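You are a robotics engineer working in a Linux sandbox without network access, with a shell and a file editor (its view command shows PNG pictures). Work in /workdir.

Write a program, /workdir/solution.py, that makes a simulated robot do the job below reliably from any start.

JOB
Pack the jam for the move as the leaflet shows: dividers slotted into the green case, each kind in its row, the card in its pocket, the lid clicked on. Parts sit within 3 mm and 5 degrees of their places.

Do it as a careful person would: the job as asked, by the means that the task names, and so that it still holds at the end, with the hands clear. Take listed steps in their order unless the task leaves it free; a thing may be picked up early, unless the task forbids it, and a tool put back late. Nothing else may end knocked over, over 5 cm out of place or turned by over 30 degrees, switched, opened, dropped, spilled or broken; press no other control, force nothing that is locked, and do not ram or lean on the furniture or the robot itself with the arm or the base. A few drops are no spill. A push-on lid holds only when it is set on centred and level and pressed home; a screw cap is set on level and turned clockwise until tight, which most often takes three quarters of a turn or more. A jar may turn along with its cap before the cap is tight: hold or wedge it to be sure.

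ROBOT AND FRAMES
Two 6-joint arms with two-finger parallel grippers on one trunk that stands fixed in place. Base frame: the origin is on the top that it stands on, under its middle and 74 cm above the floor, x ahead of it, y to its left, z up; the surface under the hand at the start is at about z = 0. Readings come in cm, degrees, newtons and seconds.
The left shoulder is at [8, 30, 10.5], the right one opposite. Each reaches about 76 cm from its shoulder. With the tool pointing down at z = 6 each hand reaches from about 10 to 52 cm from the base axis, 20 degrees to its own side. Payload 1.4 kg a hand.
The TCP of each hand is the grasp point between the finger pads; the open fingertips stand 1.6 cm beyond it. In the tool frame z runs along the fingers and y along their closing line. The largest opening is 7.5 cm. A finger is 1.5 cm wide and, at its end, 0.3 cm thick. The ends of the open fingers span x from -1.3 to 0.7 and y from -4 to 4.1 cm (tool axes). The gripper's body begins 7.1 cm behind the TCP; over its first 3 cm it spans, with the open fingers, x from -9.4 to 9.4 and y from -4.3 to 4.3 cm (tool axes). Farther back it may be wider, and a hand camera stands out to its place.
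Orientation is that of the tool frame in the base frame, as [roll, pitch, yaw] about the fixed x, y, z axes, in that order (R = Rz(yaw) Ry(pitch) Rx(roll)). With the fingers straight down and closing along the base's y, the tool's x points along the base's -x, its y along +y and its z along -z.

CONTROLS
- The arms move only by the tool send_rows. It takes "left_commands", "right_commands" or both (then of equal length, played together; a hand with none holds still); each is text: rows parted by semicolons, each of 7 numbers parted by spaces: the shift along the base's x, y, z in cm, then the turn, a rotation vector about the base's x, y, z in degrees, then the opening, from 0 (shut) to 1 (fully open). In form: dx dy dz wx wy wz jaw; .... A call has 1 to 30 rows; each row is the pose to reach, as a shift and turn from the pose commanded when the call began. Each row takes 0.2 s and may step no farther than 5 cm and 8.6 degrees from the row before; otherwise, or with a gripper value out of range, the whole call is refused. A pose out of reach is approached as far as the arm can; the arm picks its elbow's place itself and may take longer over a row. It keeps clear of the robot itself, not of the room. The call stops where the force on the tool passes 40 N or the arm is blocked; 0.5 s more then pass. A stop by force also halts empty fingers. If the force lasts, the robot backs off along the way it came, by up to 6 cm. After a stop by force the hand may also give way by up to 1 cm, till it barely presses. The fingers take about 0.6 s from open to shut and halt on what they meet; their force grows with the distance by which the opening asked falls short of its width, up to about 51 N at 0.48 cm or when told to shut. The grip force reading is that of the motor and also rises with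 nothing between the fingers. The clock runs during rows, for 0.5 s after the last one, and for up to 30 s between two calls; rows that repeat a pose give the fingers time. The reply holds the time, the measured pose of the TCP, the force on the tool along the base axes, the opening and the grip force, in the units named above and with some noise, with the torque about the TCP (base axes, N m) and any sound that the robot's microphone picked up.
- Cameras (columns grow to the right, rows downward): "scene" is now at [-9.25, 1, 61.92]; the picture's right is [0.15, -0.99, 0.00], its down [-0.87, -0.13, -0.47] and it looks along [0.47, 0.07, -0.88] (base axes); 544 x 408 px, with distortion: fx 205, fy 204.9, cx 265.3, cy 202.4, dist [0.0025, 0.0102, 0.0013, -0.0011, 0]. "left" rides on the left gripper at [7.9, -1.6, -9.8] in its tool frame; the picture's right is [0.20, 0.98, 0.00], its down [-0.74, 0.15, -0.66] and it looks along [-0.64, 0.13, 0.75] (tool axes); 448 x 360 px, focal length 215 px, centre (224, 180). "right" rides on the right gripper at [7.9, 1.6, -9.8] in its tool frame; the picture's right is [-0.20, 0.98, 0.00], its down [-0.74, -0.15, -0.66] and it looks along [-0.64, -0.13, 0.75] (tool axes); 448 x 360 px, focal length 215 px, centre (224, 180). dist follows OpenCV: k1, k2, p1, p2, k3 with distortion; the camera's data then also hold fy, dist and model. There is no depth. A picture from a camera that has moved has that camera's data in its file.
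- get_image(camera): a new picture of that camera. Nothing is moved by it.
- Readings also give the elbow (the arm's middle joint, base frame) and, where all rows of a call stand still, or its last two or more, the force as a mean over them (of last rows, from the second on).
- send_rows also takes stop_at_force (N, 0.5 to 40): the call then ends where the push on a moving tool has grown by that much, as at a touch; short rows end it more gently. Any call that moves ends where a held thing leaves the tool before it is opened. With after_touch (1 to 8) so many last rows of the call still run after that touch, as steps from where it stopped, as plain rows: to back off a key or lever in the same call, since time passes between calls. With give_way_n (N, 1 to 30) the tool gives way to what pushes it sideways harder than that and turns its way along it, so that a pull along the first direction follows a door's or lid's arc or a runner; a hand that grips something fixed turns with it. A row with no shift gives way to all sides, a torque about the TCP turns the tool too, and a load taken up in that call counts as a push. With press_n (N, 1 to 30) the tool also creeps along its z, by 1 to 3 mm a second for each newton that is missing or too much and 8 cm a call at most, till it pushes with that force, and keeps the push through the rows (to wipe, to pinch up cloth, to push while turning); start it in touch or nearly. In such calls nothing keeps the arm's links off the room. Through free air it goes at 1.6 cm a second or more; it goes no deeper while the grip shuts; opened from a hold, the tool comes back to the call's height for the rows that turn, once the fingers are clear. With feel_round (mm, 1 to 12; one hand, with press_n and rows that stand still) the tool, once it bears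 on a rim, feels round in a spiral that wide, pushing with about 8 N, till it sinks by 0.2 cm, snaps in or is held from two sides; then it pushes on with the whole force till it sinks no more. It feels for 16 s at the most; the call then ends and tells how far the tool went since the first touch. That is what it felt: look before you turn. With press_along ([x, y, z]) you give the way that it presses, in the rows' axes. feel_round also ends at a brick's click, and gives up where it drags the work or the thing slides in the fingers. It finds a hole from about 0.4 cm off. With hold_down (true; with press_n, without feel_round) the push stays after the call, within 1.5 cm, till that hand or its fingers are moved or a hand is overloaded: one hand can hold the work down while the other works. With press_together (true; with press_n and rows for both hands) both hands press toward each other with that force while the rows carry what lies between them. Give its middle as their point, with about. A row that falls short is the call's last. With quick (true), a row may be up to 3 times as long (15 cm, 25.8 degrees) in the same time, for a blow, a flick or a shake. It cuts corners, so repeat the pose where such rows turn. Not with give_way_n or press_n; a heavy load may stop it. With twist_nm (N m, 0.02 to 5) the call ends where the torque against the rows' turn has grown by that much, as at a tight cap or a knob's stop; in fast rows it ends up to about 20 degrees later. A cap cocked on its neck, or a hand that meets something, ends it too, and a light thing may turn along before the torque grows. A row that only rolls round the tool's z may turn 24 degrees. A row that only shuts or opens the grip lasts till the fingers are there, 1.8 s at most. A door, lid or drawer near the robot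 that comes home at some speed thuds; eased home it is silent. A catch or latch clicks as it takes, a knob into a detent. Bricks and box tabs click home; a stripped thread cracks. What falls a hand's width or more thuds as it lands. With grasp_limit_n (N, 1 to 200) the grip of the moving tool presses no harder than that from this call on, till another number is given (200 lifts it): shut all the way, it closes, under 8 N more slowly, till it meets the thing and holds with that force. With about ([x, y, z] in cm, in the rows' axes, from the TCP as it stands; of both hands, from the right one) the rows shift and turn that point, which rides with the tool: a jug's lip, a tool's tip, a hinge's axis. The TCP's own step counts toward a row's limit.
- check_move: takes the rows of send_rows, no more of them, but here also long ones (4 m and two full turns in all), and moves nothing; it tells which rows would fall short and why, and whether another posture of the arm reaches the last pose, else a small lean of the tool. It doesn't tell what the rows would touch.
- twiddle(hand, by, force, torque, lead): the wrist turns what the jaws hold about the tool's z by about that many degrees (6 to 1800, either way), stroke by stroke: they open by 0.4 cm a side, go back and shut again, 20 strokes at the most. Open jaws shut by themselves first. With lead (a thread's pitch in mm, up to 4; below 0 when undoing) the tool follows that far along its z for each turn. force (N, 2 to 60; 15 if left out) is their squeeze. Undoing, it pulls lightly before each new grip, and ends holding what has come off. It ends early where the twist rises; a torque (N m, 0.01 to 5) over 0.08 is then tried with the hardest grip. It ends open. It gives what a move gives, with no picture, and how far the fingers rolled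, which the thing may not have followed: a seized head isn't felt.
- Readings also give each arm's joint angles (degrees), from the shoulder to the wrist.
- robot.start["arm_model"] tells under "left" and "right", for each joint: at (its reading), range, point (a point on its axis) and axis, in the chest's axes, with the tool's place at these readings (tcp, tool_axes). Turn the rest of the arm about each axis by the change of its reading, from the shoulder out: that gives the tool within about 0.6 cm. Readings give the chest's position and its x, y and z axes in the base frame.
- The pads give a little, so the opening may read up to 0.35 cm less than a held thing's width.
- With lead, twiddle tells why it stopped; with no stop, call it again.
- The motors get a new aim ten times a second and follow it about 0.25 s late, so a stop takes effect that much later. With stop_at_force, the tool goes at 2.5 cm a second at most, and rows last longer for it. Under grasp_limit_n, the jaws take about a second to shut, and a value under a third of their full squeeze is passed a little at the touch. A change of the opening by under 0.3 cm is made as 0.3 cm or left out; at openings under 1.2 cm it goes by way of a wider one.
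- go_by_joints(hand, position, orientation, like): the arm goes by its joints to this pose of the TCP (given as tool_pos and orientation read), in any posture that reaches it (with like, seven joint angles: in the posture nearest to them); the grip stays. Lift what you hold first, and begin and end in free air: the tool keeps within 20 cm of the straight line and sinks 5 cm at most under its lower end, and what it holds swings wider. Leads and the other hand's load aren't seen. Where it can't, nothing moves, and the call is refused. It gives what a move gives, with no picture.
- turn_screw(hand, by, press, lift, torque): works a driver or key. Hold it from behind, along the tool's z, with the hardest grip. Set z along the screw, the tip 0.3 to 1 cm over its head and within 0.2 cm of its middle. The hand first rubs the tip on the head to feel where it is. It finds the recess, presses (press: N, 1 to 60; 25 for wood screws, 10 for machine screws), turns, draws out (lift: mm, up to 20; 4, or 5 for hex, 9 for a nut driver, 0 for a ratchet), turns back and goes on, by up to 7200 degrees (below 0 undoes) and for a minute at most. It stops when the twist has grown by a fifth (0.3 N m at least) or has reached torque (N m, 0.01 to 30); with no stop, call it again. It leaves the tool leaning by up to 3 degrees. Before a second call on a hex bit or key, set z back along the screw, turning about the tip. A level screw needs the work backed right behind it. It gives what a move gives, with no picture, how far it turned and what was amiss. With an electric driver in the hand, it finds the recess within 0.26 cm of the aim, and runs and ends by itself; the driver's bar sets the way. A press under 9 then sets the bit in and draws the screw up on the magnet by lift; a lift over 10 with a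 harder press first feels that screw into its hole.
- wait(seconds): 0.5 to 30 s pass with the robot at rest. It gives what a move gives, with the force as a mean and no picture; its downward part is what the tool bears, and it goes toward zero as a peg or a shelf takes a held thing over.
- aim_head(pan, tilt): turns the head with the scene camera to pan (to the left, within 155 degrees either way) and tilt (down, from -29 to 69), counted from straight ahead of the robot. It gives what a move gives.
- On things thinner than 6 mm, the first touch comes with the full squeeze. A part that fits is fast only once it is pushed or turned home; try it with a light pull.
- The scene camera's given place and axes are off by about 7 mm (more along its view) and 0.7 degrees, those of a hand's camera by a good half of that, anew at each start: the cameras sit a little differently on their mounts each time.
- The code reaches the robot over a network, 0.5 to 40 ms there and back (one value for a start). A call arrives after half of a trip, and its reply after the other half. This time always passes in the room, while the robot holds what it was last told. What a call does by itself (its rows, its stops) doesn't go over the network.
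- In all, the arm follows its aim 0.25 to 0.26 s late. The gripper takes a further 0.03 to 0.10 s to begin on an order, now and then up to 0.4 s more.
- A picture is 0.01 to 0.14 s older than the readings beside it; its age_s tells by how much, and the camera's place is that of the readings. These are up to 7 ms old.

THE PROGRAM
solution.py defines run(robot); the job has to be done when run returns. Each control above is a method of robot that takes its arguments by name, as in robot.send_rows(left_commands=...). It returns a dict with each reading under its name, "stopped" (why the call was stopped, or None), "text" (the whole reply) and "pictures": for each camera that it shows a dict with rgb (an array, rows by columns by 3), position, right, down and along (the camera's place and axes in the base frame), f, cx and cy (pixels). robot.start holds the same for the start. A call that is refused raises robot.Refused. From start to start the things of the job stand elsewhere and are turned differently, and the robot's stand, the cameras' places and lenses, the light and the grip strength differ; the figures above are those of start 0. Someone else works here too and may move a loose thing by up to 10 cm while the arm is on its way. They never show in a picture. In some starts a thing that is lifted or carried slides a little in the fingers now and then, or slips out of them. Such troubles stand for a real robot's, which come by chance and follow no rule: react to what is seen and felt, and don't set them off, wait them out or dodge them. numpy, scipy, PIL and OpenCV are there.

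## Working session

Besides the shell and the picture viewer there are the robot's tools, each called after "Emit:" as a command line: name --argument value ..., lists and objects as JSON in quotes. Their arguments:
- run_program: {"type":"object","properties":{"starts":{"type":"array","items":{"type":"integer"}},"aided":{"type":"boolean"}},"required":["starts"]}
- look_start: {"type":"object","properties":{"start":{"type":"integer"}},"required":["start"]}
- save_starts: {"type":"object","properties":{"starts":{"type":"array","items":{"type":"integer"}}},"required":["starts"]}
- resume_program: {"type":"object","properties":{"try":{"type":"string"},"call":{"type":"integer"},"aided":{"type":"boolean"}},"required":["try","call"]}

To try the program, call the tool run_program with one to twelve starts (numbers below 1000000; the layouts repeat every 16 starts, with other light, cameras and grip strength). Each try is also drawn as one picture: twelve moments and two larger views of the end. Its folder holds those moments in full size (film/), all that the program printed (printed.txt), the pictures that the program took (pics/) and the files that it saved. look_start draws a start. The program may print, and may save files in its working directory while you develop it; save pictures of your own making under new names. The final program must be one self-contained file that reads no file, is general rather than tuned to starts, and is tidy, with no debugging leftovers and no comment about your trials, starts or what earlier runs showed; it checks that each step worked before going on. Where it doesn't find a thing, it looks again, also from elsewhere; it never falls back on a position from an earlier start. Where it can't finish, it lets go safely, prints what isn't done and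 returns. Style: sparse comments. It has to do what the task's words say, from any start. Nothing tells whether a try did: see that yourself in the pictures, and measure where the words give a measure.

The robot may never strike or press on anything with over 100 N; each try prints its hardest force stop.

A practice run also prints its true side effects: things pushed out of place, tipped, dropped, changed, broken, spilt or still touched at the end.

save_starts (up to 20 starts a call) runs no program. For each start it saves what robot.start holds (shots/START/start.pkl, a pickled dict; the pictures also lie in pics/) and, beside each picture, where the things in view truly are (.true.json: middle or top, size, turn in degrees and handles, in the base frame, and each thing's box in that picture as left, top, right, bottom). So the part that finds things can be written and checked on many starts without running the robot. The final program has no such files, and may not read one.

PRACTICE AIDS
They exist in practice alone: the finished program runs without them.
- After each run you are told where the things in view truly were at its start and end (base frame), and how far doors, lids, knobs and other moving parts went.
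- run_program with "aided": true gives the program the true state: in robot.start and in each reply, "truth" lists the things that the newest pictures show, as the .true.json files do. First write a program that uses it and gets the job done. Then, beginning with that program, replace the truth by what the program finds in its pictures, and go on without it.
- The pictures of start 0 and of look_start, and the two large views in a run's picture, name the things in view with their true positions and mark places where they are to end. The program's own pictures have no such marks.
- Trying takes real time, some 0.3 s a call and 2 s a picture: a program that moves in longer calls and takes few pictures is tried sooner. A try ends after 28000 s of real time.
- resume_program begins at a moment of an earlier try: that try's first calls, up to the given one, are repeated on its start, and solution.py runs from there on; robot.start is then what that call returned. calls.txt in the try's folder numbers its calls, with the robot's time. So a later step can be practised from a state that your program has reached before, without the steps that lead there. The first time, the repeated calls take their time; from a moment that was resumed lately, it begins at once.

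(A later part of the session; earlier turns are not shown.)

Emit:
run_program --starts '[66,67,68,69,70,71,72,73,74,75,76,77]' --aided true

```text
start 66: the program ran to its end; ended at 943 s after 698 calls; force stops 0; side effects: none; picture: runs/042_start66/film.png
truly, at the start (base frame, cm): jam case middle [37.5, -16.7, 2.6], turned 13.0 degrees; white divider middle [34.5, -33.7, 3.0], turned -166.0 degrees; blue divider middle [36.0, -39.5, 3.0], turned -166.0 degrees; white divider middle [35.3, -36.6, 3.0], turned -166.0 degrees; blue divider middle [36.8, -42.4, 3.0], turned -166.0 degrees; fragile card middle [37.5, -45.3, 4.2], turned -166.0 degrees; cherry jam jar middle [21.6, 24.3, 3.4], turned 51.0 degrees; cherry jam jar middle [18.8, -10.5, 3.4], turned -86.0 degrees; cherry jam jar middle [35.5, 7.9, 3.4], turned -13.0 degrees; peach jam jar middle [8.7, 5.9, 3.4], turned 17.0 degrees; peach jam jar middle [59.4, 9.5, 3.4], turned -24.0 degrees; peach jam jar middle [18.1, 0.9, 3.4], turned -10.0 degrees; fig jam jar middle [37.1, -0.2, 3.4], turned -88.0 degrees; fig jam jar middle [30.7, 31.1, 3.4], turned 121.0 degrees; fig jam jar middle [38.9, 17.2, 3.4], turned 42.0 degrees; clear lid middle [33.6, -62.6, 2.8], turned 9.0 degrees
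truly, at the end (base frame, cm): jam case middle [37.6, -16.7, 2.6], turned 13.0 degrees; white divider middle [36.7, -13.2, 2.6], turned -167.0 degrees; blue divider middle [40.3, -15.4, 2.6], turned -77.0 degrees; white divider middle [38.1, -19.0, 2.6], turned -166.0 degrees; blue divider middle [34.5, -16.8, 2.6], turned -77.0 degrees; fragile card middle [39.7, -26.1, 3.8], turned -166.0 degrees; cherry jam jar middle [41.8, -9.1, 3.8], turned 4.0 degrees; cherry jam jar middle [30.3, -11.8, 3.8], turned -101.0 degrees; cherry jam jar middle [36.0, -10.4, 3.8], turned -15.0 degrees; peach jam jar middle [37.2, -16.1, 3.8], turned -30.0 degrees; peach jam jar middle [43.1, -14.6, 3.8], turned -85.0 degrees; peach jam jar middle [31.6, -17.6, 3.8], turned -41.0 degrees; fig jam jar middle [38.6, -21.8, 3.8], turned -120.0 degrees; fig jam jar middle [33.0, -23.2, 3.8], turned -29.0 degrees; fig jam jar middle [44.4, -20.4, 3.8], turned -4.0 degrees; clear lid middle [37.4, -16.1, 7.2], turned 13.0 degrees
FINAL  w11 b7 w3 b9 f10 cj11 cj14 cj14 pj27 pj22 pj20 fj20 fj4 fj20 c7
 0 drops 0 troubles
END t=942/1310

start 67: the program ran to its end; ended at 804 s after 596 calls; force stops 0; side effects: none; picture: runs/042_start67/film.png
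truly, at the start (base frame, cm): jam case middle [35.4, -3.4, 2.6], turned 89.0 degrees; white divider middle [39.4, -20.6, 3.0], turned 176.0 degrees; blue divider middle [39.1, -26.6, 3.0], turned 176.0 degrees; white divider middle [39.2, -23.6, 3.0], turned 176.0 degrees; blue divider middle [38.9, -29.6, 3.0], turned 176.0 degrees; fragile card middle [38.7, -32.6, 4.2], turned 176.0 degrees; cherry jam jar middle [25.6, 34.2, 3.4], turned 83.0 degrees; cherry jam jar middle [33.6, 11.9, 3.4], turned 15.0 degrees; cherry jam jar middle [38.1, 36.8, 3.4], turned -149.0 degrees; peach jam jar middle [28.5, 24.7, 3.4], turned 140.0 degrees; peach jam jar middle [54.7, 18.9, 3.4], turned -16.0 degrees; peach jam jar middle [51.0, 36.2, 3.4], turned -102.0 degrees; fig jam jar middle [43.4, 12.2, 3.4], turned 139.0 degrees; fig jam jar middle [17.4, -18.1, 3.4], turned 58.0 degrees; fig jam jar middle [5.8, 8.4, 3.4], turned 96.0 degrees; clear lid middle [34.4, -52.2, 2.8], turned 47.0 degrees
truly, at the end (base frame, cm): jam case middle [35.4, -3.4, 2.6], turned 89.0 degrees; white divider middle [31.8, -3.4, 2.6], turned -91.0 degrees; blue divider middle [34.8, -0.5, 2.6], turned 179.0 degrees; white divider middle [37.7, -3.4, 2.6], turned -91.0 degrees; blue divider middle [34.8, -6.3, 2.6], turned 180.0 degrees; fragile card middle [45.0, -3.5, 3.8], turned -90.0 degrees; cherry jam jar middle [28.7, -9.1, 3.8], turned 6.0 degrees; cherry jam jar middle [28.7, -3.3, 3.8], turned 13.0 degrees; cherry jam jar middle [29.0, 2.6, 3.8], turned 152.0 degrees; peach jam jar middle [34.8, 2.4, 3.8], turned 108.0 degrees; peach jam jar middle [34.5, -9.1, 3.8], turned -33.0 degrees; peach jam jar middle [34.7, -3.3, 3.8], turned -149.0 degrees; fig jam jar middle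 [40.7, 2.5, 3.8], turned 122.0 degrees; fig jam jar middle [40.5, -9.4, 3.8], turned 86.0 degrees; fig jam jar middle [40.6, -3.3, 3.8], turned 169.0 degrees; clear lid middle [34.8, -3.4, 7.2], turned 89.0 degrees
FINAL  w8 b8 w6 b6 f12 cj13 cj20 cj1 pj15 pj27 pj13 fj14 fj10 fj22 c1
 0 drops 1 troubles
END t=804/1122

start 68: the program ran to its end; ended at 780 s after 589 calls; force stops 0; side effects: none; picture: runs/042_start68/film.png
truly, at the start (base frame, cm): jam case middle [36.6, -21.4, 2.6], turned -82.0 degrees; white divider middle [27.6, -35.6, 3.0], turned -178.0 degrees; blue divider middle [27.8, -41.6, 3.0], turned -178.0 degrees; white divider middle [27.7, -38.6, 3.0], turned -178.0 degrees; blue divider middle [27.9, -44.6, 3.0], turned -178.0 degrees; cherry jam jar middle [16.0, 2.6, 3.4], turned 96.0 degrees; cherry jam jar middle [24.9, -2.3, 3.4], turned -9.0 degrees; cherry jam jar middle [46.3, -5.6, 3.4], turned -121.0 degrees; peach jam jar middle [9.3, 11.7, 3.4], turned 85.0 degrees; peach jam jar middle [18.5, -17.7, 3.4], turned 131.0 degrees; peach jam jar middle [35.2, -4.4, 3.4], turned 62.0 degrees; fig jam jar middle [41.2, 10.9, 3.4], turned -87.0 degrees; fig jam jar middle [54.5, 15.2, 3.4], turned -18.0 degrees; fig jam jar middle [28.1, 5.3, 3.4], turned 110.0 degrees; clear lid middle [31.8, -65.1, 2.8], turned -72.0 degrees; slotted block middle [27.8, -41.6, 1.1], turned -88.0 degrees
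truly, at the end (base frame, cm): jam case middle [36.6, -21.4, 2.6], turned -82.0 degrees; white divider middle [40.1, -21.0, 2.6], turned -83.0 degrees; blue divider middle [37.5, -24.3, 2.6], turned -172.0 degrees; white divider middle [34.3, -21.7, 2.6], turned -83.0 degrees; blue divider middle [36.9, -18.4, 2.6], turned -172.0 degrees; fragile card middle [27.0, -22.8, 3.8], turned -83.0 degrees; cherry jam jar middle [43.0, -20.7, 3.8], turned 27.0 degrees; cherry jam jar middle [42.1, -14.7, 3.8], turned -17.0 degrees; cherry jam jar middle [43.7, -26.4, 3.8], turned 171.0 degrees; peach jam jar middle [38.1, -27.2, 3.8], turned 33.0 degrees; peach jam jar middle [36.3, -15.5, 3.8], turned 153.0 degrees; peach jam jar middle [37.2, -21.4, 3.8], turned 38.0 degrees; fig jam jar middle [30.4, -16.3, 3.8], turned -95.0 degrees; fig jam jar middle [32.2, -28.0, 3.8], turned -145.0 degrees; fig jam jar middle [31.2, -22.2, 3.8], turned 71.0 degrees; clear lid middle [37.2, -21.3, 7.2], turned 98.0 degrees
FINAL  w10 b12 w4 b12 f5 cj21 cj12 cj17 pj9 pj8 pj8 fj13 fj3 fj16 c2
 0 drops 0 troubles
END t=780/1099

start 69: the program ran to its end; ended at 789 s after 600 calls; force stops 0; side effects: none; picture: runs/042_start69/film.png
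truly, at the start (base frame, cm): jam case middle [24.5, -16.1, 2.6], turned -72.0 degrees; white divider middle [31.9, -34.1, 3.0], turned 170.0 degrees; blue divider middle [30.9, -40.0, 3.0], turned 170.0 degrees; white divider middle [31.4, -37.0, 3.0], turned 170.0 degrees; blue divider middle [30.4, -42.9, 3.0], turned 170.0 degrees; cherry jam jar middle [38.6, 30.6, 3.4], turned 168.0 degrees; cherry jam jar middle [35.4, 9.0, 3.4], turned 51.0 degrees; cherry jam jar middle [48.1, 17.7, 3.4], turned -122.0 degrees; peach jam jar middle [9.0, 11.8, 3.4], turned 18.0 degrees; peach jam jar middle [32.9, 1.1, 3.4], turned -75.0 degrees; peach jam jar middle [34.3, 21.9, 3.4], turned 45.0 degrees; fig jam jar middle [44.4, -1.5, 3.4], turned 108.0 degrees; fig jam jar middle [44.7, -24.3, 3.4], turned 134.0 degrees; fig jam jar middle [44.8, -11.4, 3.4], turned 54.0 degrees; clear lid middle [34.8, -63.2, 2.8], turned 178.0 degrees; slotted block middle [30.9, -40.0, 1.1], turned -100.0 degrees
truly, at the end (base frame, cm): jam case middle [24.5, -16.1, 2.6], turned -72.0 degrees; white divider middle [27.9, -15.0, 2.6], turned -72.0 degrees; blue divider middle [26.0, -18.7, 2.6], turned -162.0 degrees; white divider middle [22.2, -16.8, 2.6], turned -72.0 degrees; blue divider middle [24.2, -13.0, 2.6], turned -162.0 degrees; fragile card middle [15.2, -19.0, 3.8], turned -72.0 degrees; cherry jam jar middle [28.9, -8.4, 3.8], turned 113.0 degrees; cherry jam jar middle [32.3, -19.7, 3.8], turned 11.0 degrees; cherry jam jar middle [30.6, -13.9, 3.8], turned -162.0 degrees; peach jam jar middle [26.8, -21.5, 3.8], turned -50.0 degrees; peach jam jar middle [25.1, -15.9, 3.8], turned -100.0 degrees; peach jam jar middle [23.1, -10.2, 3.8], turned -10.0 degrees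; fig jam jar middle [21.1, -23.4, 3.8], turned 128.0 degrees; fig jam jar middle [19.4, -17.8, 3.8], turned 169.0 degrees; fig jam jar middle [17.6, -11.9, 3.8], turned 89.0 degrees; clear lid middle [25.0, -15.9, 7.2], turned -72.0 degrees
FINAL  w2 b3 w7 b12 f12 cj9 cj21 cj21 pj10 pj3 pj18 fj19 fj9 fj23 c7
 0 drops 0 troubles
END t=789/1070

start 70: the program ran to its end; ended at 743 s after 565 calls; force stops 0; side effects: none; picture: runs/042_start70/film.png
truly, at the start (base frame, cm): jam case middle [21.6, 2.7, 2.6], turned -1.0 degrees; white divider middle [31.2, -12.9, 3.0], turned 158.0 degrees; blue divider middle [28.9, -18.4, 3.0], turned 158.0 degrees; white divider middle [30.0, -15.6, 3.0], turned 158.0 degrees; blue divider middle [27.7, -21.2, 3.0], turned 158.0 degrees; fragile card middle [26.6, -24.0, 4.2], turned 158.0 degrees; cherry jam jar middle [53.7, 48.6, 3.4], turned 113.0 degrees; cherry jam jar middle [30.9, 23.9, 3.4], turned 53.0 degrees; cherry jam jar middle [37.6, -2.5, 3.4], turned 7.0 degrees; peach jam jar middle [16.1, 47.3, 3.4], turned 14.0 degrees; peach jam jar middle [35.8, 11.4, 3.4], turned -11.0 degrees; peach jam jar middle [24.5, 47.5, 3.4], turned -55.0 degrees; fig jam jar middle [45.8, 14.1, 3.4], turned -169.0 degrees; fig jam jar middle [16.1, 23.0, 3.4], turned -130.0 degrees; fig jam jar middle [42.3, 34.7, 3.4], turned 3.0 degrees; clear lid middle [39.6, -44.9, 2.8], turned 150.0 degrees
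truly, at the end (base frame, cm): jam case middle [21.6, 2.7, 2.6], turned -1.0 degrees; white divider middle [21.6, 6.3, 2.6], turned 180.0 degrees; blue divider middle [24.6, 3.3, 2.6], turned -91.0 degrees; white divider middle [21.6, 0.4, 2.6], turned 180.0 degrees; blue divider middle [18.7, 3.3, 2.6], turned -91.0 degrees; fragile card middle [21.6, -7.0, 3.8], turned 179.0 degrees; cherry jam jar middle [15.7, 9.3, 3.8], turned 38.0 degrees; cherry jam jar middle [21.8, 9.3, 3.8], turned 9.0 degrees; cherry jam jar middle [27.5, 9.2, 3.8], turned 8.0 degrees; peach jam jar middle [15.8, 3.4, 3.8], turned -120.0 degrees; peach jam jar middle [21.6, 3.3, 3.8], turned -54.0 degrees; peach jam jar middle [27.6, 3.3, 3.8], turned -144.0 degrees; fig jam jar middle [27.5, -2.5, 3.8], turned 162.0 degrees; fig jam jar middle [15.6, -2.6, 3.8], turned 97.0 degrees; fig jam jar middle [21.5, -2.5, 3.8], turned -71.0 degrees; clear lid middle [21.6, 3.3, 7.2], turned 180.0 degrees
FINAL  w8 b7 w6 b6 f17 cj11 cj13 cj15 pj9 pj1 pj14 fj22 fj10 fj10 c1
 0 drops 0 troubles
END t=743/1065

start 71: the program ran to its end; ended at 1000 s after 730 calls; force stops 0; side effects: none; picture: runs/042_start71/film.png
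truly, at the start (base frame, cm): jam case middle [31.5, -19.3, 2.6], turned -88.0 degrees; white divider middle [33.2, -32.8, 3.0], turned -175.0 degrees; blue divider middle [33.7, -38.7, 3.0], turned -175.0 degrees; white divider middle [33.4, -35.7, 3.0], turned -175.0 degrees; blue divider middle [33.9, -41.7, 3.0], turned -175.0 degrees; fragile card middle [34.2, -44.7, 4.2], turned -175.0 degrees; cherry jam jar middle [39.0, 10.3, 3.4], turned 112.0 degrees; cherry jam jar middle [12.0, -8.1, 3.4], turned 155.0 degrees; cherry jam jar middle [62.6, 11.9, 3.4], turned 97.0 degrees; peach jam jar middle [30.0, 15.2, 3.4], turned 51.0 degrees; peach jam jar middle [14.9, 11.1, 3.4], turned 98.0 degrees; peach jam jar middle [52.2, 20.7, 3.4], turned -149.0 degrees; fig jam jar middle [23.4, 4.2, 3.4], turned -37.0 degrees; fig jam jar middle [43.2, -0.1, 3.4], turned -113.0 degrees; fig jam jar middle [39.5, 22.6, 3.4], turned -47.0 degrees; clear lid middle [15.6, -56.3, 2.8], turned -5.0 degrees
truly, at the end (base frame, cm): jam case middle [31.5, -19.3, 2.6], turned -88.0 degrees; white divider middle [35.0, -19.2, 2.6], turned -89.0 degrees; blue divider middle [32.1, -22.3, 2.6], turned -178.0 degrees; white divider middle [29.1, -19.4, 2.6], turned -89.0 degrees; blue divider middle [31.9, -16.3, 2.6], turned -178.0 degrees; fragile card middle [21.8, -19.6, 3.8], turned -89.0 degrees; cherry jam jar middle [37.6, -13.2, 3.8], turned 114.0 degrees; cherry jam jar middle [37.9, -19.1, 3.8], turned 98.0 degrees; cherry jam jar middle [38.1, -25.0, 3.8], turned -6.0 degrees; peach jam jar middle [32.0, -13.4, 3.8], turned 38.0 degrees; peach jam jar middle [32.0, -19.3, 3.8], turned 56.0 degrees; peach jam jar middle [32.2, -25.2, 3.8], turned 108.0 degrees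; fig jam jar middle [26.0, -19.5, 3.8], turned -65.0 degrees; fig jam jar middle [25.9, -13.6, 3.8], turned -111.0 degrees; fig jam jar middle [26.2, -25.3, 3.8], turned -136.0 degrees; clear lid middle [32.1, -19.3, 7.2], turned 92.0 degrees
FINAL  w5 b13 w5 b10 f4 cj19 cj10 cj11 pj11 pj10 pj11 fj20 fj10 fj22 c2
 0 drops 0 troubles
END t=1000/1397

start 72: the program ran to its end; ended at 889 s after 684 calls; force stops 0; side effects: none; picture: runs/042_start72/film.png
truly, at the start (base frame, cm): jam case middle [33.5, -8.2, 2.6], turned -91.0 degrees; white divider middle [30.6, -22.4, 3.0], turned 175.0 degrees; blue divider middle [30.1, -28.3, 3.0], turned 175.0 degrees; white divider middle [30.3, -25.4, 3.0], turned 175.0 degrees; blue divider middle [29.8, -31.3, 3.0], turned 175.0 degrees; fragile card middle [29.6, -34.3, 4.2], turned 175.0 degrees; cherry jam jar middle [35.5, 17.4, 3.4], turned 116.0 degrees; cherry jam jar middle [56.5, 13.6, 3.4], turned 75.0 degrees; cherry jam jar middle [44.8, 25.9, 3.4], turned 110.0 degrees; peach jam jar middle [49.8, 36.1, 3.4], turned -23.0 degrees; peach jam jar middle [27.9, 17.5, 3.4], turned 5.0 degrees; peach jam jar middle [32.9, 29.8, 3.4], turned 142.0 degrees; fig jam jar middle [18.8, 21.1, 3.4], turned 33.0 degrees; fig jam jar middle [15.8, -1.0, 3.4], turned -81.0 degrees; fig jam jar middle [20.4, 11.3, 3.4], turned 154.0 degrees; clear lid middle [36.7, -52.7, 2.8], turned -138.0 degrees
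truly, at the end (base frame, cm): jam case middle [33.6, -8.2, 2.6], turned -91.0 degrees; white divider middle [37.1, -8.2, 2.6], turned -91.0 degrees; blue divider middle [34.1, -11.2, 2.6], turned 180.0 degrees; white divider middle [31.2, -8.1, 2.6], turned -91.0 degrees; blue divider middle [34.3, -5.2, 2.6], turned 180.0 degrees; fragile card middle [23.9, -8.2, 3.8], turned -90.0 degrees; cherry jam jar middle [40.0, -8.1, 3.8], turned 86.0 degrees; cherry jam jar middle [40.0, -14.2, 3.8], turned 74.0 degrees; cherry jam jar middle [40.1, -2.3, 3.8], turned 65.0 degrees; peach jam jar middle [34.2, -8.1, 3.8], turned -83.0 degrees; peach jam jar middle [34.0, -14.1, 3.8], turned -10.0 degrees; peach jam jar middle [34.2, -2.3, 3.8], turned 97.0 degrees; fig jam jar middle [28.1, -14.2, 3.8], turned 3.0 degrees; fig jam jar middle [28.2, -8.2, 3.8], turned -125.0 degrees; fig jam jar middle [28.3, -2.3, 3.8], turned 154.0 degrees; clear lid middle [34.2, -8.2, 7.2], turned -91.0 degrees
FINAL  w8 b6 w8 b8 f17 cj24 cj1 cj15 pj11 pj10 pj10 fj22 fj14 fj14 c1
 0 drops 0 troubles
END t=889/1236

start 73: the program ran to its end; ended at 861 s after 644 calls; force stops 0; side effects: none; picture: runs/042_start73/film.png
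truly, at the start (base frame, cm): jam case middle [36.2, 22.2, 2.6], turned -179.0 degrees; white divider middle [32.3, 6.7, 3.0], turned 179.0 degrees; blue divider middle [32.2, 0.7, 3.0], turned 179.0 degrees; white divider middle [32.3, 3.7, 3.0], turned 179.0 degrees; blue divider middle [32.2, -2.3, 3.0], turned 179.0 degrees; fragile card middle [32.1, -5.3, 4.2], turned 179.0 degrees; cherry jam jar middle [6.7, 51.1, 3.4], turned -83.0 degrees; cherry jam jar middle [21.9, 49.2, 3.4], turned -166.0 degrees; cherry jam jar middle [29.2, 38.7, 3.4], turned 117.0 degrees; peach jam jar middle [19.8, 61.2, 3.4], turned 120.0 degrees; peach jam jar middle [21.6, 24.6, 3.4], turned -96.0 degrees; peach jam jar middle [52.2, 51.1, 3.4], turned 56.0 degrees; fig jam jar middle [41.7, 39.2, 3.4], turned -94.0 degrees; fig jam jar middle [34.6, 47.5, 3.4], turned 158.0 degrees; fig jam jar middle [33.0, 57.9, 3.4], turned -118.0 degrees; clear lid middle [44.7, -22.8, 2.8], turned -47.0 degrees
truly, at the end (base frame, cm): jam case middle [36.2, 22.2, 2.6], turned -179.0 degrees; white divider middle [36.3, 18.7, 2.6], turned -179.0 degrees; blue divider middle [33.3, 21.5, 2.6], turned 91.0 degrees; white divider middle [36.2, 24.5, 2.6], turned -179.0 degrees; blue divider middle [39.2, 21.7, 2.6], turned 91.0 degrees; fragile card middle [35.9, 31.8, 3.8], turned -179.0 degrees; cherry jam jar middle [30.5, 15.7, 3.8], turned 144.0 degrees; cherry jam jar middle [36.3, 15.8, 3.8], turned 91.0 degrees; cherry jam jar middle [42.2, 15.8, 3.8], turned 44.0 degrees; peach jam jar middle [30.3, 21.5, 3.8], turned 1.0 degrees; peach jam jar middle [36.1, 21.6, 3.8], turned -154.0 degrees; peach jam jar middle [42.0, 21.7, 3.8], turned -2.0 degrees; fig jam jar middle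 [41.9, 27.7, 3.8], turned -106.0 degrees; fig jam jar middle [36.0, 27.6, 3.8], turned 131.0 degrees; fig jam jar middle [30.1, 27.4, 3.8], turned -160.0 degrees; clear lid middle [36.2, 21.6, 7.2], turned -179.0 degrees
FINAL  w6 b6 w6 b6 f16 cj13 cj10 cj1 pj1 pj11 pj11 fj14 fj15 fj11 c1
 0 drops 0 troubles
END t=861/1232

start 74: the program ran to its end; ended at 805 s after 598 calls; force stops 0; side effects: none; picture: runs/042_start74/film.png
truly, at the start (base frame, cm): jam case middle [32.9, 1.8, 2.6], turned 103.0 degrees; white divider middle [33.0, -13.0, 3.0], turned -180.0 degrees; blue divider middle [33.0, -19.0, 3.0], turned 180.0 degrees; white divider middle [33.0, -16.0, 3.0], turned -180.0 degrees; blue divider middle [33.0, -22.0, 3.0], turned 180.0 degrees; fragile card middle [33.0, -25.0, 4.2], turned -180.0 degrees; cherry jam jar middle [32.0, 39.7, 3.4], turned -57.0 degrees; cherry jam jar middle [32.0, 18.7, 3.4], turned 175.0 degrees; cherry jam jar middle [42.7, 27.7, 3.4], turned 70.0 degrees; peach jam jar middle [30.3, 51.8, 3.4], turned -38.0 degrees; peach jam jar middle [23.0, 34.8, 3.4], turned 106.0 degrees; peach jam jar middle [43.2, 40.8, 3.4], turned -105.0 degrees; fig jam jar middle [13.8, 18.7, 3.4], turned 156.0 degrees; fig jam jar middle [33.0, 28.5, 3.4], turned -121.0 degrees; fig jam jar middle [24.9, 20.4, 3.4], turned -6.0 degrees; clear lid middle [44.3, -43.1, 2.8], turned -144.0 degrees
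truly, at the end (base frame, cm): jam case middle [32.9, 1.8, 2.6], turned 103.0 degrees; white divider middle [29.4, 1.0, 2.6], turned -77.0 degrees; blue divider middle [31.6, 4.5, 2.6], turned -168.0 degrees; white divider middle [35.2, 2.3, 2.6], turned -77.0 degrees; blue divider middle [33.0, -1.2, 2.6], turned -168.0 degrees; fragile card middle [42.3, 3.8, 3.8], turned -77.0 degrees; cherry jam jar middle [25.2, 6.2, 3.8], turned -104.0 degrees; cherry jam jar middle [27.8, -5.3, 3.8], turned 144.0 degrees; cherry jam jar middle [26.5, 0.6, 3.8], turned 9.0 degrees; peach jam jar middle [32.2, 1.8, 3.8], turned -115.0 degrees; peach jam jar middle [33.5, -4.0, 3.8], turned 29.0 degrees; peach jam jar middle [31.1, 7.5, 3.8], turned -150.0 degrees; fig jam jar middle [39.2, -2.8, 3.8], turned -159.0 degrees; fig jam jar middle [36.7, 8.9, 3.8], turned -152.0 degrees; fig jam jar middle [38.1, 3.0, 3.8], turned -23.0 degrees; clear lid middle [32.3, 1.7, 7.2], turned -77.0 degrees
FINAL  w4 b7 w3 b2 f19 cj12 cj15 cj27 pj18 pj17 pj14 fj20 fj16 fj4 c4
 0 drops 1 troubles
END t=805/1148

start 75: the program ran to its end; ended at 947 s after 684 calls; force stops 0; side effects: none; picture: runs/042_start75/film.png
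truly, at the start (base frame, cm): jam case middle [33.3, -6.6, 2.6], turned -89.0 degrees; white divider middle [23.4, -24.2, 3.0], turned -151.0 degrees; blue divider middle [26.3, -29.4, 3.0], turned -151.0 degrees; white divider middle [24.8, -26.8, 3.0], turned -151.0 degrees; blue divider middle [27.7, -32.0, 3.0], turned -151.0 degrees; fragile card middle [29.2, -34.6, 4.2], turned -151.0 degrees; cherry jam jar middle [36.4, 12.1, 3.4], turned -40.0 degrees; cherry jam jar middle [14.9, 24.0, 3.4], turned -59.0 degrees; cherry jam jar middle [20.2, 11.1, 3.4], turned -88.0 degrees; peach jam jar middle [60.4, 21.9, 3.4], turned 152.0 degrees; peach jam jar middle [42.1, 37.3, 3.4], turned -63.0 degrees; peach jam jar middle [13.1, 14.8, 3.4], turned 89.0 degrees; fig jam jar middle [46.5, 18.2, 3.4], turned 43.0 degrees; fig jam jar middle [15.6, -12.4, 3.4], turned -104.0 degrees; fig jam jar middle [10.1, -3.3, 3.4], turned 77.0 degrees; clear lid middle [41.5, -52.1, 2.8], turned -19.0 degrees
truly, at the end (base frame, cm): jam case middle [33.3, -6.6, 2.6], turned -88.0 degrees; white divider middle [36.9, -6.5, 2.6], turned -89.0 degrees; blue divider middle [34.0, -9.5, 2.6], turned -178.0 degrees; white divider middle [31.0, -6.7, 2.6], turned -89.0 degrees; blue divider middle [33.8, -3.7, 2.6], turned -179.0 degrees; fragile card middle [23.7, -6.9, 3.8], turned -89.0 degrees; cherry jam jar middle [39.6, -0.5, 3.8], turned -52.0 degrees; cherry jam jar middle [39.9, -12.4, 3.8], turned -117.0 degrees; cherry jam jar middle [39.8, -6.4, 3.8], turned -116.0 degrees; peach jam jar middle [34.0, -6.5, 3.8], turned 124.0 degrees; peach jam jar middle [33.8, -0.8, 3.8], turned -121.0 degrees; peach jam jar middle [34.1, -12.5, 3.8], turned 30.0 degrees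; fig jam jar middle [27.8, -0.9, 3.8], turned 14.0 degrees; fig jam jar middle [27.9, -6.8, 3.8], turned -116.0 degrees; fig jam jar middle [28.1, -12.6, 3.8], turned 50.0 degrees; clear lid middle [33.9, -6.6, 7.2], turned 91.0 degrees
FINAL  w6 b3 w5 b7 f10 cj3 cj17 cj3 pj13 pj16 pj3 fj1 fj10 fj14 c2
 1 drops 1 troubles
END t=947/1278

start 76: the program ran to its end; ended at 300 s after 158 calls; force stops 0; side effects: none; picture: runs/042_start76/film.png
truly, at the start (base frame, cm): jam case middle [30.8, -1.0, 2.6], turned -1.0 degrees; white divider middle [23.4, -15.0, 3.0], turned 175.0 degrees; blue divider middle [22.9, -20.9, 3.0], turned 175.0 degrees; white divider middle [23.2, -17.9, 3.0], turned 175.0 degrees; blue divider middle [22.6, -23.9, 3.0], turned 175.0 degrees; fragile card middle [22.3, -26.9, 4.2], turned 175.0 degrees; cherry jam jar middle [29.4, 21.0, 3.4], turned 129.0 degrees; cherry jam jar middle [18.3, 18.6, 3.4], turned -166.0 degrees; cherry jam jar middle [34.5, 29.4, 3.4], turned -64.0 degrees; peach jam jar middle [43.7, 29.7, 3.4], turned -126.0 degrees; peach jam jar middle [19.9, 26.3, 3.4], turned 78.0 degrees; peach jam jar middle [33.5, 38.4, 3.4], turned -8.0 degrees; fig jam jar middle [24.5, 48.6, 3.4], turned 90.0 degrees; fig jam jar middle [19.0, 37.9, 3.4], turned 179.0 degrees; fig jam jar middle [37.3, 48.9, 3.4], turned -77.0 degrees; clear lid middle [42.5, -41.5, 2.8], turned -13.0 degrees
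truly, at the end (base frame, cm): jam case middle [21.3, -1.9, 2.6], turned 1.0 degrees; white divider middle [35.2, -11.3, 2.2], turned -172.0 degrees; blue divider middle [22.9, -20.9, 3.0], turned 175.0 degrees; white divider middle [23.2, -17.9, 3.0], turned 175.0 degrees; blue divider middle [22.6, -23.9, 3.0], turned 175.0 degrees; fragile card middle [22.3, -26.9, 4.2], turned 175.0 degrees; cherry jam jar middle [29.4, 21.0, 3.4], turned 129.0 degrees; cherry jam jar middle [18.3, 18.6, 3.4], turned -166.0 degrees; cherry jam jar middle [34.5, 29.4, 3.4], turned -64.0 degrees; peach jam jar middle [43.7, 29.7, 3.4], turned -126.0 degrees; peach jam jar middle [19.9, 26.3, 3.4], turned 78.0 degrees; peach jam jar middle [33.5, 38.4, 3.4], turned -8.0 degrees; fig jam jar middle [24.5, 48.6, 3.4], turned 90.0 degrees; fig jam jar middle [19.0, 37.9, 3.4], turned 179.0 degrees; fig jam jar middle [37.3, 48.9, 3.4], turned -77.0 degrees; clear lid middle [42.5, -41.5, 2.8], turned -13.0 degrees
GIVE UP the case is not where it was
FINAL  w1555 b1970 w1378 b2271 f1533 cj1647 cj1430 cj2464 pj3061 pj2764 pj3950 fj5577 fj4516 fj5582 c4566
 0 drops 5 troubles
END t=300/464

start 77: the program ran to its end; ended at 785 s after 615 calls; force stops 0; side effects: none; picture: runs/042_start77/film.png
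truly, at the start (base frame, cm): jam case middle [23.0, 1.8, 2.6], turned -179.0 degrees; white divider middle [36.1, -18.1, 3.0], turned -180.0 degrees; blue divider middle [36.1, -24.1, 3.0], turned -180.0 degrees; white divider middle [36.1, -21.1, 3.0], turned -180.0 degrees; blue divider middle [36.1, -27.1, 3.0], turned -180.0 degrees; fragile card middle [36.1, -30.1, 4.2], turned -180.0 degrees; cherry jam jar middle [20.5, 45.5, 3.4], turned -51.0 degrees; cherry jam jar middle [47.3, 11.1, 3.4], turned 60.0 degrees; cherry jam jar middle [40.0, 2.7, 3.4], turned -90.0 degrees; peach jam jar middle [23.5, 35.9, 3.4], turned -107.0 degrees; peach jam jar middle [36.4, 26.4, 3.4], turned -161.0 degrees; peach jam jar middle [35.9, 16.8, 3.4], turned 93.0 degrees; fig jam jar middle [46.9, 32.8, 3.4], turned 133.0 degrees; fig jam jar middle [35.1, 35.5, 3.4], turned -20.0 degrees; fig jam jar middle [20.2, 23.5, 3.4], turned 130.0 degrees; clear lid middle [43.9, -47.1, 2.8], turned -86.0 degrees
truly, at the end (base frame, cm): jam case middle [23.0, 1.8, 2.6], turned -179.0 degrees; white divider middle [23.1, -1.8, 2.6], turned -179.0 degrees; blue divider middle [20.1, 1.1, 2.6], turned -89.0 degrees; white divider middle [22.9, 4.1, 2.6], turned -179.0 degrees; blue divider middle [25.9, 1.2, 2.6], turned -89.0 degrees; fragile card middle [22.7, 11.5, 3.8], turned 1.0 degrees; cherry jam jar middle [23.1, -4.6, 3.8], turned -170.0 degrees; cherry jam jar middle [17.4, -4.8, 3.8], turned 32.0 degrees; cherry jam jar middle [29.0, -4.6, 3.8], turned -103.0 degrees; peach jam jar middle [17.2, 1.1, 3.8], turned 149.0 degrees; peach jam jar middle [28.9, 1.4, 3.8], turned 156.0 degrees; peach jam jar middle [23.0, 1.1, 3.8], turned 50.0 degrees; fig jam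 jar middle [28.8, 7.4, 3.8], turned 74.0 degrees; fig jam jar middle [22.9, 7.2, 3.8], turned -93.0 degrees; fig jam jar middle [17.0, 7.0, 3.8], turned 87.0 degrees; clear lid middle [23.0, 1.2, 7.2], turned 1.0 degrees
FINAL  w6 b6 w8 b8 f13 cj10 cj19 cj1 pj9 pj10 pj10 fj20 fj10 fj1 c1
 0 drops 0 troubles
END t=785/1139
```

```bash
cd /workdir; grep -v "arrive" runs/042_start76/debug.txt | cut -c1-170 | head -90; for s in 66 67 68 69 70 71 72 73 74 75 77; do echo "$s: $(grep -h "TROUBLE\|REALIGN\|SHORT" runs/042_start$s/brief.txt | cut -c1-100 | tr '\n' '|')"; done
```

```text
 SEEK case 0.00 True [29.12 -0.33 -0.86]
  23 see case [ 0.35 -0.1  -0.05 -0.99  0.79  2.97] [-0.02  0.04 -0.88] 0.49/87
  23 see case [-1.7  -0.44 -0.07 -0.97  0.35  2.22] [ 0.64 -0.48 -1.55] 0.90/150
  25 see case [ 0.02  0.17  0.09 -0.05  0.14 -0.77] [ 0.05 -0.03 -0.7 ] 0.80/127
  27 see case [ 0.45 -0.35  0.16 -0.41 -0.31  0.63] [ 0.19 -0.3   0.3 ] 0.83/138
  29 see case [ 0.12  0.08  0.01  0.03 -0.23 -0.12] [ 0.06  0.06 -0.24] 0.78/90
  31 see case [-0.04  0.07 -0.05  0.05 -0.08  0.37] [-0.07  0.1   0.11] 0.97/174
  33 see case [ 0.06 -0.17 -0.13  0.24  0.08  0.06] [ 0.15 -0.18  0.07] 0.89/141
  35 see case [ 0.05 -0.03 -0.1   0.21 -0.06  0.17] [ 0.06 -0.01 -0.1 ] 0.79/133
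  40 see case [ 0.64  0.13  0.43  2.7  -0.56 -4.01] [-0.05 -0.05 -0.08] 0.22/38
  40 see case [ 0.02  0.74 -0.11  2.48  0.72 -2.73] [ 0.01 -0.01  0.01] 0.19/33
  42 see case [ 0.38 -0.86  0.62  2.69 -0.23 -4.38] [0.03 0.02 0.07] 0.11/18
  42 see case [ 5.7  -2.35 -0.41  5.61 -2.39 -7.19] [-0.56 -0.35 -0.95] 0.48/75
  44 see case [ 1.39 -0.9   0.29  2.95 -0.09 -3.29] [-0.09 -0.06 -0.15] 0.14/25
  44 see case [ 6.82 -1.8  -0.74  3.34  1.04 -5.58] [-1.06 -0.75 -1.88] 0.91/127
  46 see case [-2.22  0.09  0.07  1.29  1.48 -1.9 ] [-1.7  -0.76 -2.75] 0.80/92
  48 see case [ 0.03  0.27 -0.17 -0.07 -0.4  -0.17] [-0.08  0.07  0.03] 0.79/139
  50 see case [-0.3  -0.22  0.28  0.66  0.28 -0.23] [-0.19 -0.41 -0.45] 0.78/128
  52 see case [-0.06  0.02 -0.03  0.22  0.21 -0.04] [-0.05 -0.11 -0.1 ] 0.89/154
 SEEK rack 0.00 True [ 22.2  -20.    -4.88]
 SEEK lid 0.00 True [ 40.91 -39.95 165.53]
 SURVEY [ 25. -14. -38. -59.] [-60.5  64.5]  4.6/7 2.2/1 1.2/-0 1.2/ 1.4/ 1.3/ 1.1/ 1.6/ 1.6/ 1.4/ 1.8/ 1.4/
 CKPT 59
PLAN 1.7 right white divider (np.int64(0), np.int64(3)) t=85/138
  62 see rack [-0.09  0.07 -0.03  0.12  0.32  0.17] [ 2.06 -2.48 -8.67] 0.58/255
TROUBLE 62 the rack is not where it was
 CKPT 62
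 SEEK case 0.00 True [19.76 -1.28  1.03]
 SEEK rack 0.00 True [ 22.14 -21.5   -4.96]
 SURVEY [ 25. -14. -38. -59.] [-60.5  64.5]  1.5/-0 2.2/1 -- 1.2/ 1.4/ 1.3/ 1.1/ 1.6/ 1.6/ 1.4/ 1.8/ 1.4/
  73 see case [ 0.05  0.08  0.08  0.27 -0.16  0.05] [-0.39 -1.01 -1.09] 0.05/7
  75 see case [ 0.03  0.03  0.01  0.1  -0.05  0.01] [-0.38 -0.52  0.75] 0.05/9
  77 see case [ 0.04  0.04  0.02  0.15 -0.18  0.16] [-0.2  -0.75 -7.39] 0.21/25
  79 see case [0. 0. 0. 0. 0. 0.] [0. 0. 0.] 0.00/0
  81 see case [ 0.01  0.02  0.01  0.03 -0.02  0.05] [-0.2  -0.22 -2.96] 0.10/7
 STRAY 81 white divider 0.57 [ 27.03 -17.1    3.55] [-0.01  0.01  1.  ] spot [ 25.66 -16.65] t=204
  73 refit white divider [ 0.11 -0.03 -0.26 -0.56  0.28 -0.2 ] 0.83/111 z 1.35 | true [  1.62 -16.63   3.  ] err [-5.36 -0.69 -0.55] yaw 8.6 tilt 0.0/0.6
  73 pin white divider 0.50 [ 0.07 -0.08 -0.42 -0.29 -0.19 -0.01] | true [-3.83 -0.8  -0.55] tilt 0/1
  75 refit white divider [-0.01 -0.16 -0.49 -0.75 -0.61  0.06] 0.82/109 z 1.35 | true [  1.62 -16.63   3.  ] err [-5.36 -0.69 -0.55] yaw 8.6 tilt 0.0/0.6
  75 pin white divider 0.50 [ 0.03 -0.2  -0.51 -0.84 -0.11 -0.15] | true [-3.83 -0.8  -0.55] tilt 0/1
  77 refit white divider [-0.11 -0.01 -0.28 -0.65 -0.84  0.33] 0.82/107 z 1.35 | true [  1.62 -16.63   3.  ] err [-5.36 -0.69 -0.55] yaw 8.6 tilt 0.0/0.6
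  77 pin white divider 0.50 [-0.12 -0.1  -0.52 -0.43 -0.26  0.08] | true [-3.83 -0.8  -0.55] tilt 0/1
  79 refit white divider [-0.    0.16 -0.02  3.92 -0.04  0.03] 0.96/65 z 1.35 | true [  1.62 -16.63   3.  ] err [-5.36 -0.69 -0.55] yaw 8.6 tilt 0.0/0.6
  79 pin white divider 0.50 [ 0.5   0.31 -0.01  3.96 -0.04  0.05] | true [-3.83 -0.8  -0.55] tilt 0/1
  81 refit white divider [-0.02  0.09 -0.29  0.59 -1.14  0.01] 0.87/123 z 1.35 | true [  1.62 -16.63   3.  ] err [-5.36 -0.69 -0.55] yaw 8.6 tilt 0.0/0.6
  81 pin white divider 0.50 [ 0.02  0.17 -0.57  0.15 -0.39  0.25] | true [-3.83 -0.8  -0.55] tilt 0/1
LOCATED 81 white divider (array([ 27. , -17.1,   3.6]), array([-0.,  0.,  1.]), 'table') | true [-3.83 -0.8  -0.55] tilt 0/1
 CKPT 81
RESCUE 1.2 right 0 [-1.3  0.   3.3] tilt 179
  84 refit white divider [-0.    0.08 -0.04  4.26 -0.03  0.47] 0.87/59 z 1.35 | true [  1.62 -16.63   3.  ] err [-5.36 -0.69 -0.55] yaw 8.6 tilt 0.0/0.6
  84 pin white divider 1.00 [ 0.01  0.16  0.96  4.47 -0.03  0.46] | true [-3.83 -0.8  -0.55] tilt 0/1
  settle 0.07 lift 0.84 [0. 0. 0.]
  86 refit white divider [-0.01 -0.15 -0.11 -1.5   0.44 -0.12] 0.83/91 z 2.31 | true [  1.62 -16.63   3.  ] err [-5.36 -0.7  -1.5 ] yaw 8.1 tilt 0.0/4.9
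  86 pin white divider 0.50 [ 0.03 -0.35  0.39 -2.72  0.04 -0.25] | true [-3.82 -0.82 -1.5 ] tilt 0/5
  settle 0.07 lift -0.11 [0. 0. 0.]
  88 refit white divider [-0.03  0.01 -0.05 -0.47  0.02 -0.05] 0.83/125 z 2.67 | true [  1.62 -16.63   3.  ] err [-5.39 -0.99 -1.87] yaw 8.4 tilt 0.0/2.2
  88 pin white divider 0.30 [-0.05  0.01 -0.34 -0.68 -0.02 -0.02] | true [-3.85 -1.1  -1.87] tilt 0/2
  settle 0.09 lift -0.75 [0. 0. 0.]
  90 refit white divider [ 0.09 -0.   -0.03  0.29  0.04 -0.04] 0.79/119 z 2.34 | true [  1.62 -16.63   3.  ] err [-5.43 -0.93 -1.53] yaw 8.4 tilt 0.0/1.6
  90 pin white divider 0.15 [ 0.09  0.01 -0.02  0.25  0.01 -0.06] | true [-3.89 -1.05 -1.53] tilt 0/2
  settle 0.16 lift -0.75 [0. 0. 0.]
 GRASP 92 0.16
  95 refit white divider [ 0.08  0.02 -0.02  0.02  0.05 -0.01] 0.36/24 z 7.94 | true [  1.97 -13.54   8.7 ] err [-5.03  2.15 -1.44] yaw 8.5 tilt 4.0/2.1
SLID 95 white divider [-0.06  0.03  1.2   0.06  0.22  0.07]
 CKPT 95
 PUT 95 width 0.16
  97 see case [-0.01  0.04  0.01  0.05  0.01  0.11] [-0.02 -0.5  -3.9 ] 0.13/27
  97 see case [-0.02  0.02 -0.01 -0.03  0.18  0.1 ] [ 0.44 -0.67 -8.89] 0.40/86
TROUBLE 97 the case is not where it was
 CKPT 97
 SEEK case 0.00 True [19.74 -1.29  1.01]
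 SURVEY [ 25. -14. -38. -59.] [-60.5  64.5]  1.6/-0 2.2/1 2.6/7 1.2/ 1.4/ 1.3/ 1.1/ 1.6/ 1.6/ 1.4/ 1.8/ 1.4/
 CKPT 106
 PUT 106 width 0.16
  109 see case [-0.01  0.04  0.    0.04  0.02  0.12] [-0.03 -0.54 -4.08] 0.13/27
  109 see case [-0.02  0.02 -0.01 -0.03  0.19  0.11] [ 0.64 -0.72 -8.93] 0.40/84
TROUBLE 109 the case is not where it was
 CKPT 109
 SEEK case 0.00 True [19.73 -1.29  0.99]
 SURVEY [ 25. -14. -38. -59.] [-60.5  64.5]  1.6/0 2.2/1 2.5/7 1.2/ 1.4/ 1.3/ 1.1/ 1.6/ 1.6/ 1.4/ 1.8/ 1.4/
 CKPT 118
 PUT 118 width 0.16
  121 see case [-0.    0.04  0.01  0.05  0.    0.11] [-0.14 -0.49 -4.19] 0.13/28
  121 see case [-0.02  0.01 -0.03 -0.06  0.17  0.1 ] [ 0.29 -0.63 -9.03] 0.43/84
TROUBLE 121 the case is not where it was
 CKPT 121
 SEEK case 0.00 True [19.73 -1.3   0.92]
 SURVEY [ 25. -14. -38. -59.] [-60.5  64.5]  1.6/0 2.2/1 2.6/7 1.2/ 1.4/ 1.3/ 1.1/ 1.6/ 1.6/ 1.4/ 1.8/ 1.4/
 CKPT 130
 PUT 130 width 0.16
66: 
67: TROUBLE 496 the left arm has no free way|
68: 
69: REALIGN 506 right [-0.5   0.04  0.4   0.02  0.34  0.1 ] [-0.09  0.16 -0.34 -0.07  0.22  0.23]|
70: 
71: 
72: REALIGN 211 left [ 0.07  0.09 -0.65  0.77  0.66  0.48] [ 0.06  0.01 -0.32  0.15  0.2  -0.26]|
73: 
74: TROUBLE 484 the fig jar is not where it was|
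75: TROUBLE 380 the peach jar slipped out of the fingers|REALIGN 420 left [ 0.36  0.02 -0.53 -0.37  0.2  -0.58] [ 0.12 -0.11 -0.22 -0.26  0.25  0.01]|
77: 
```

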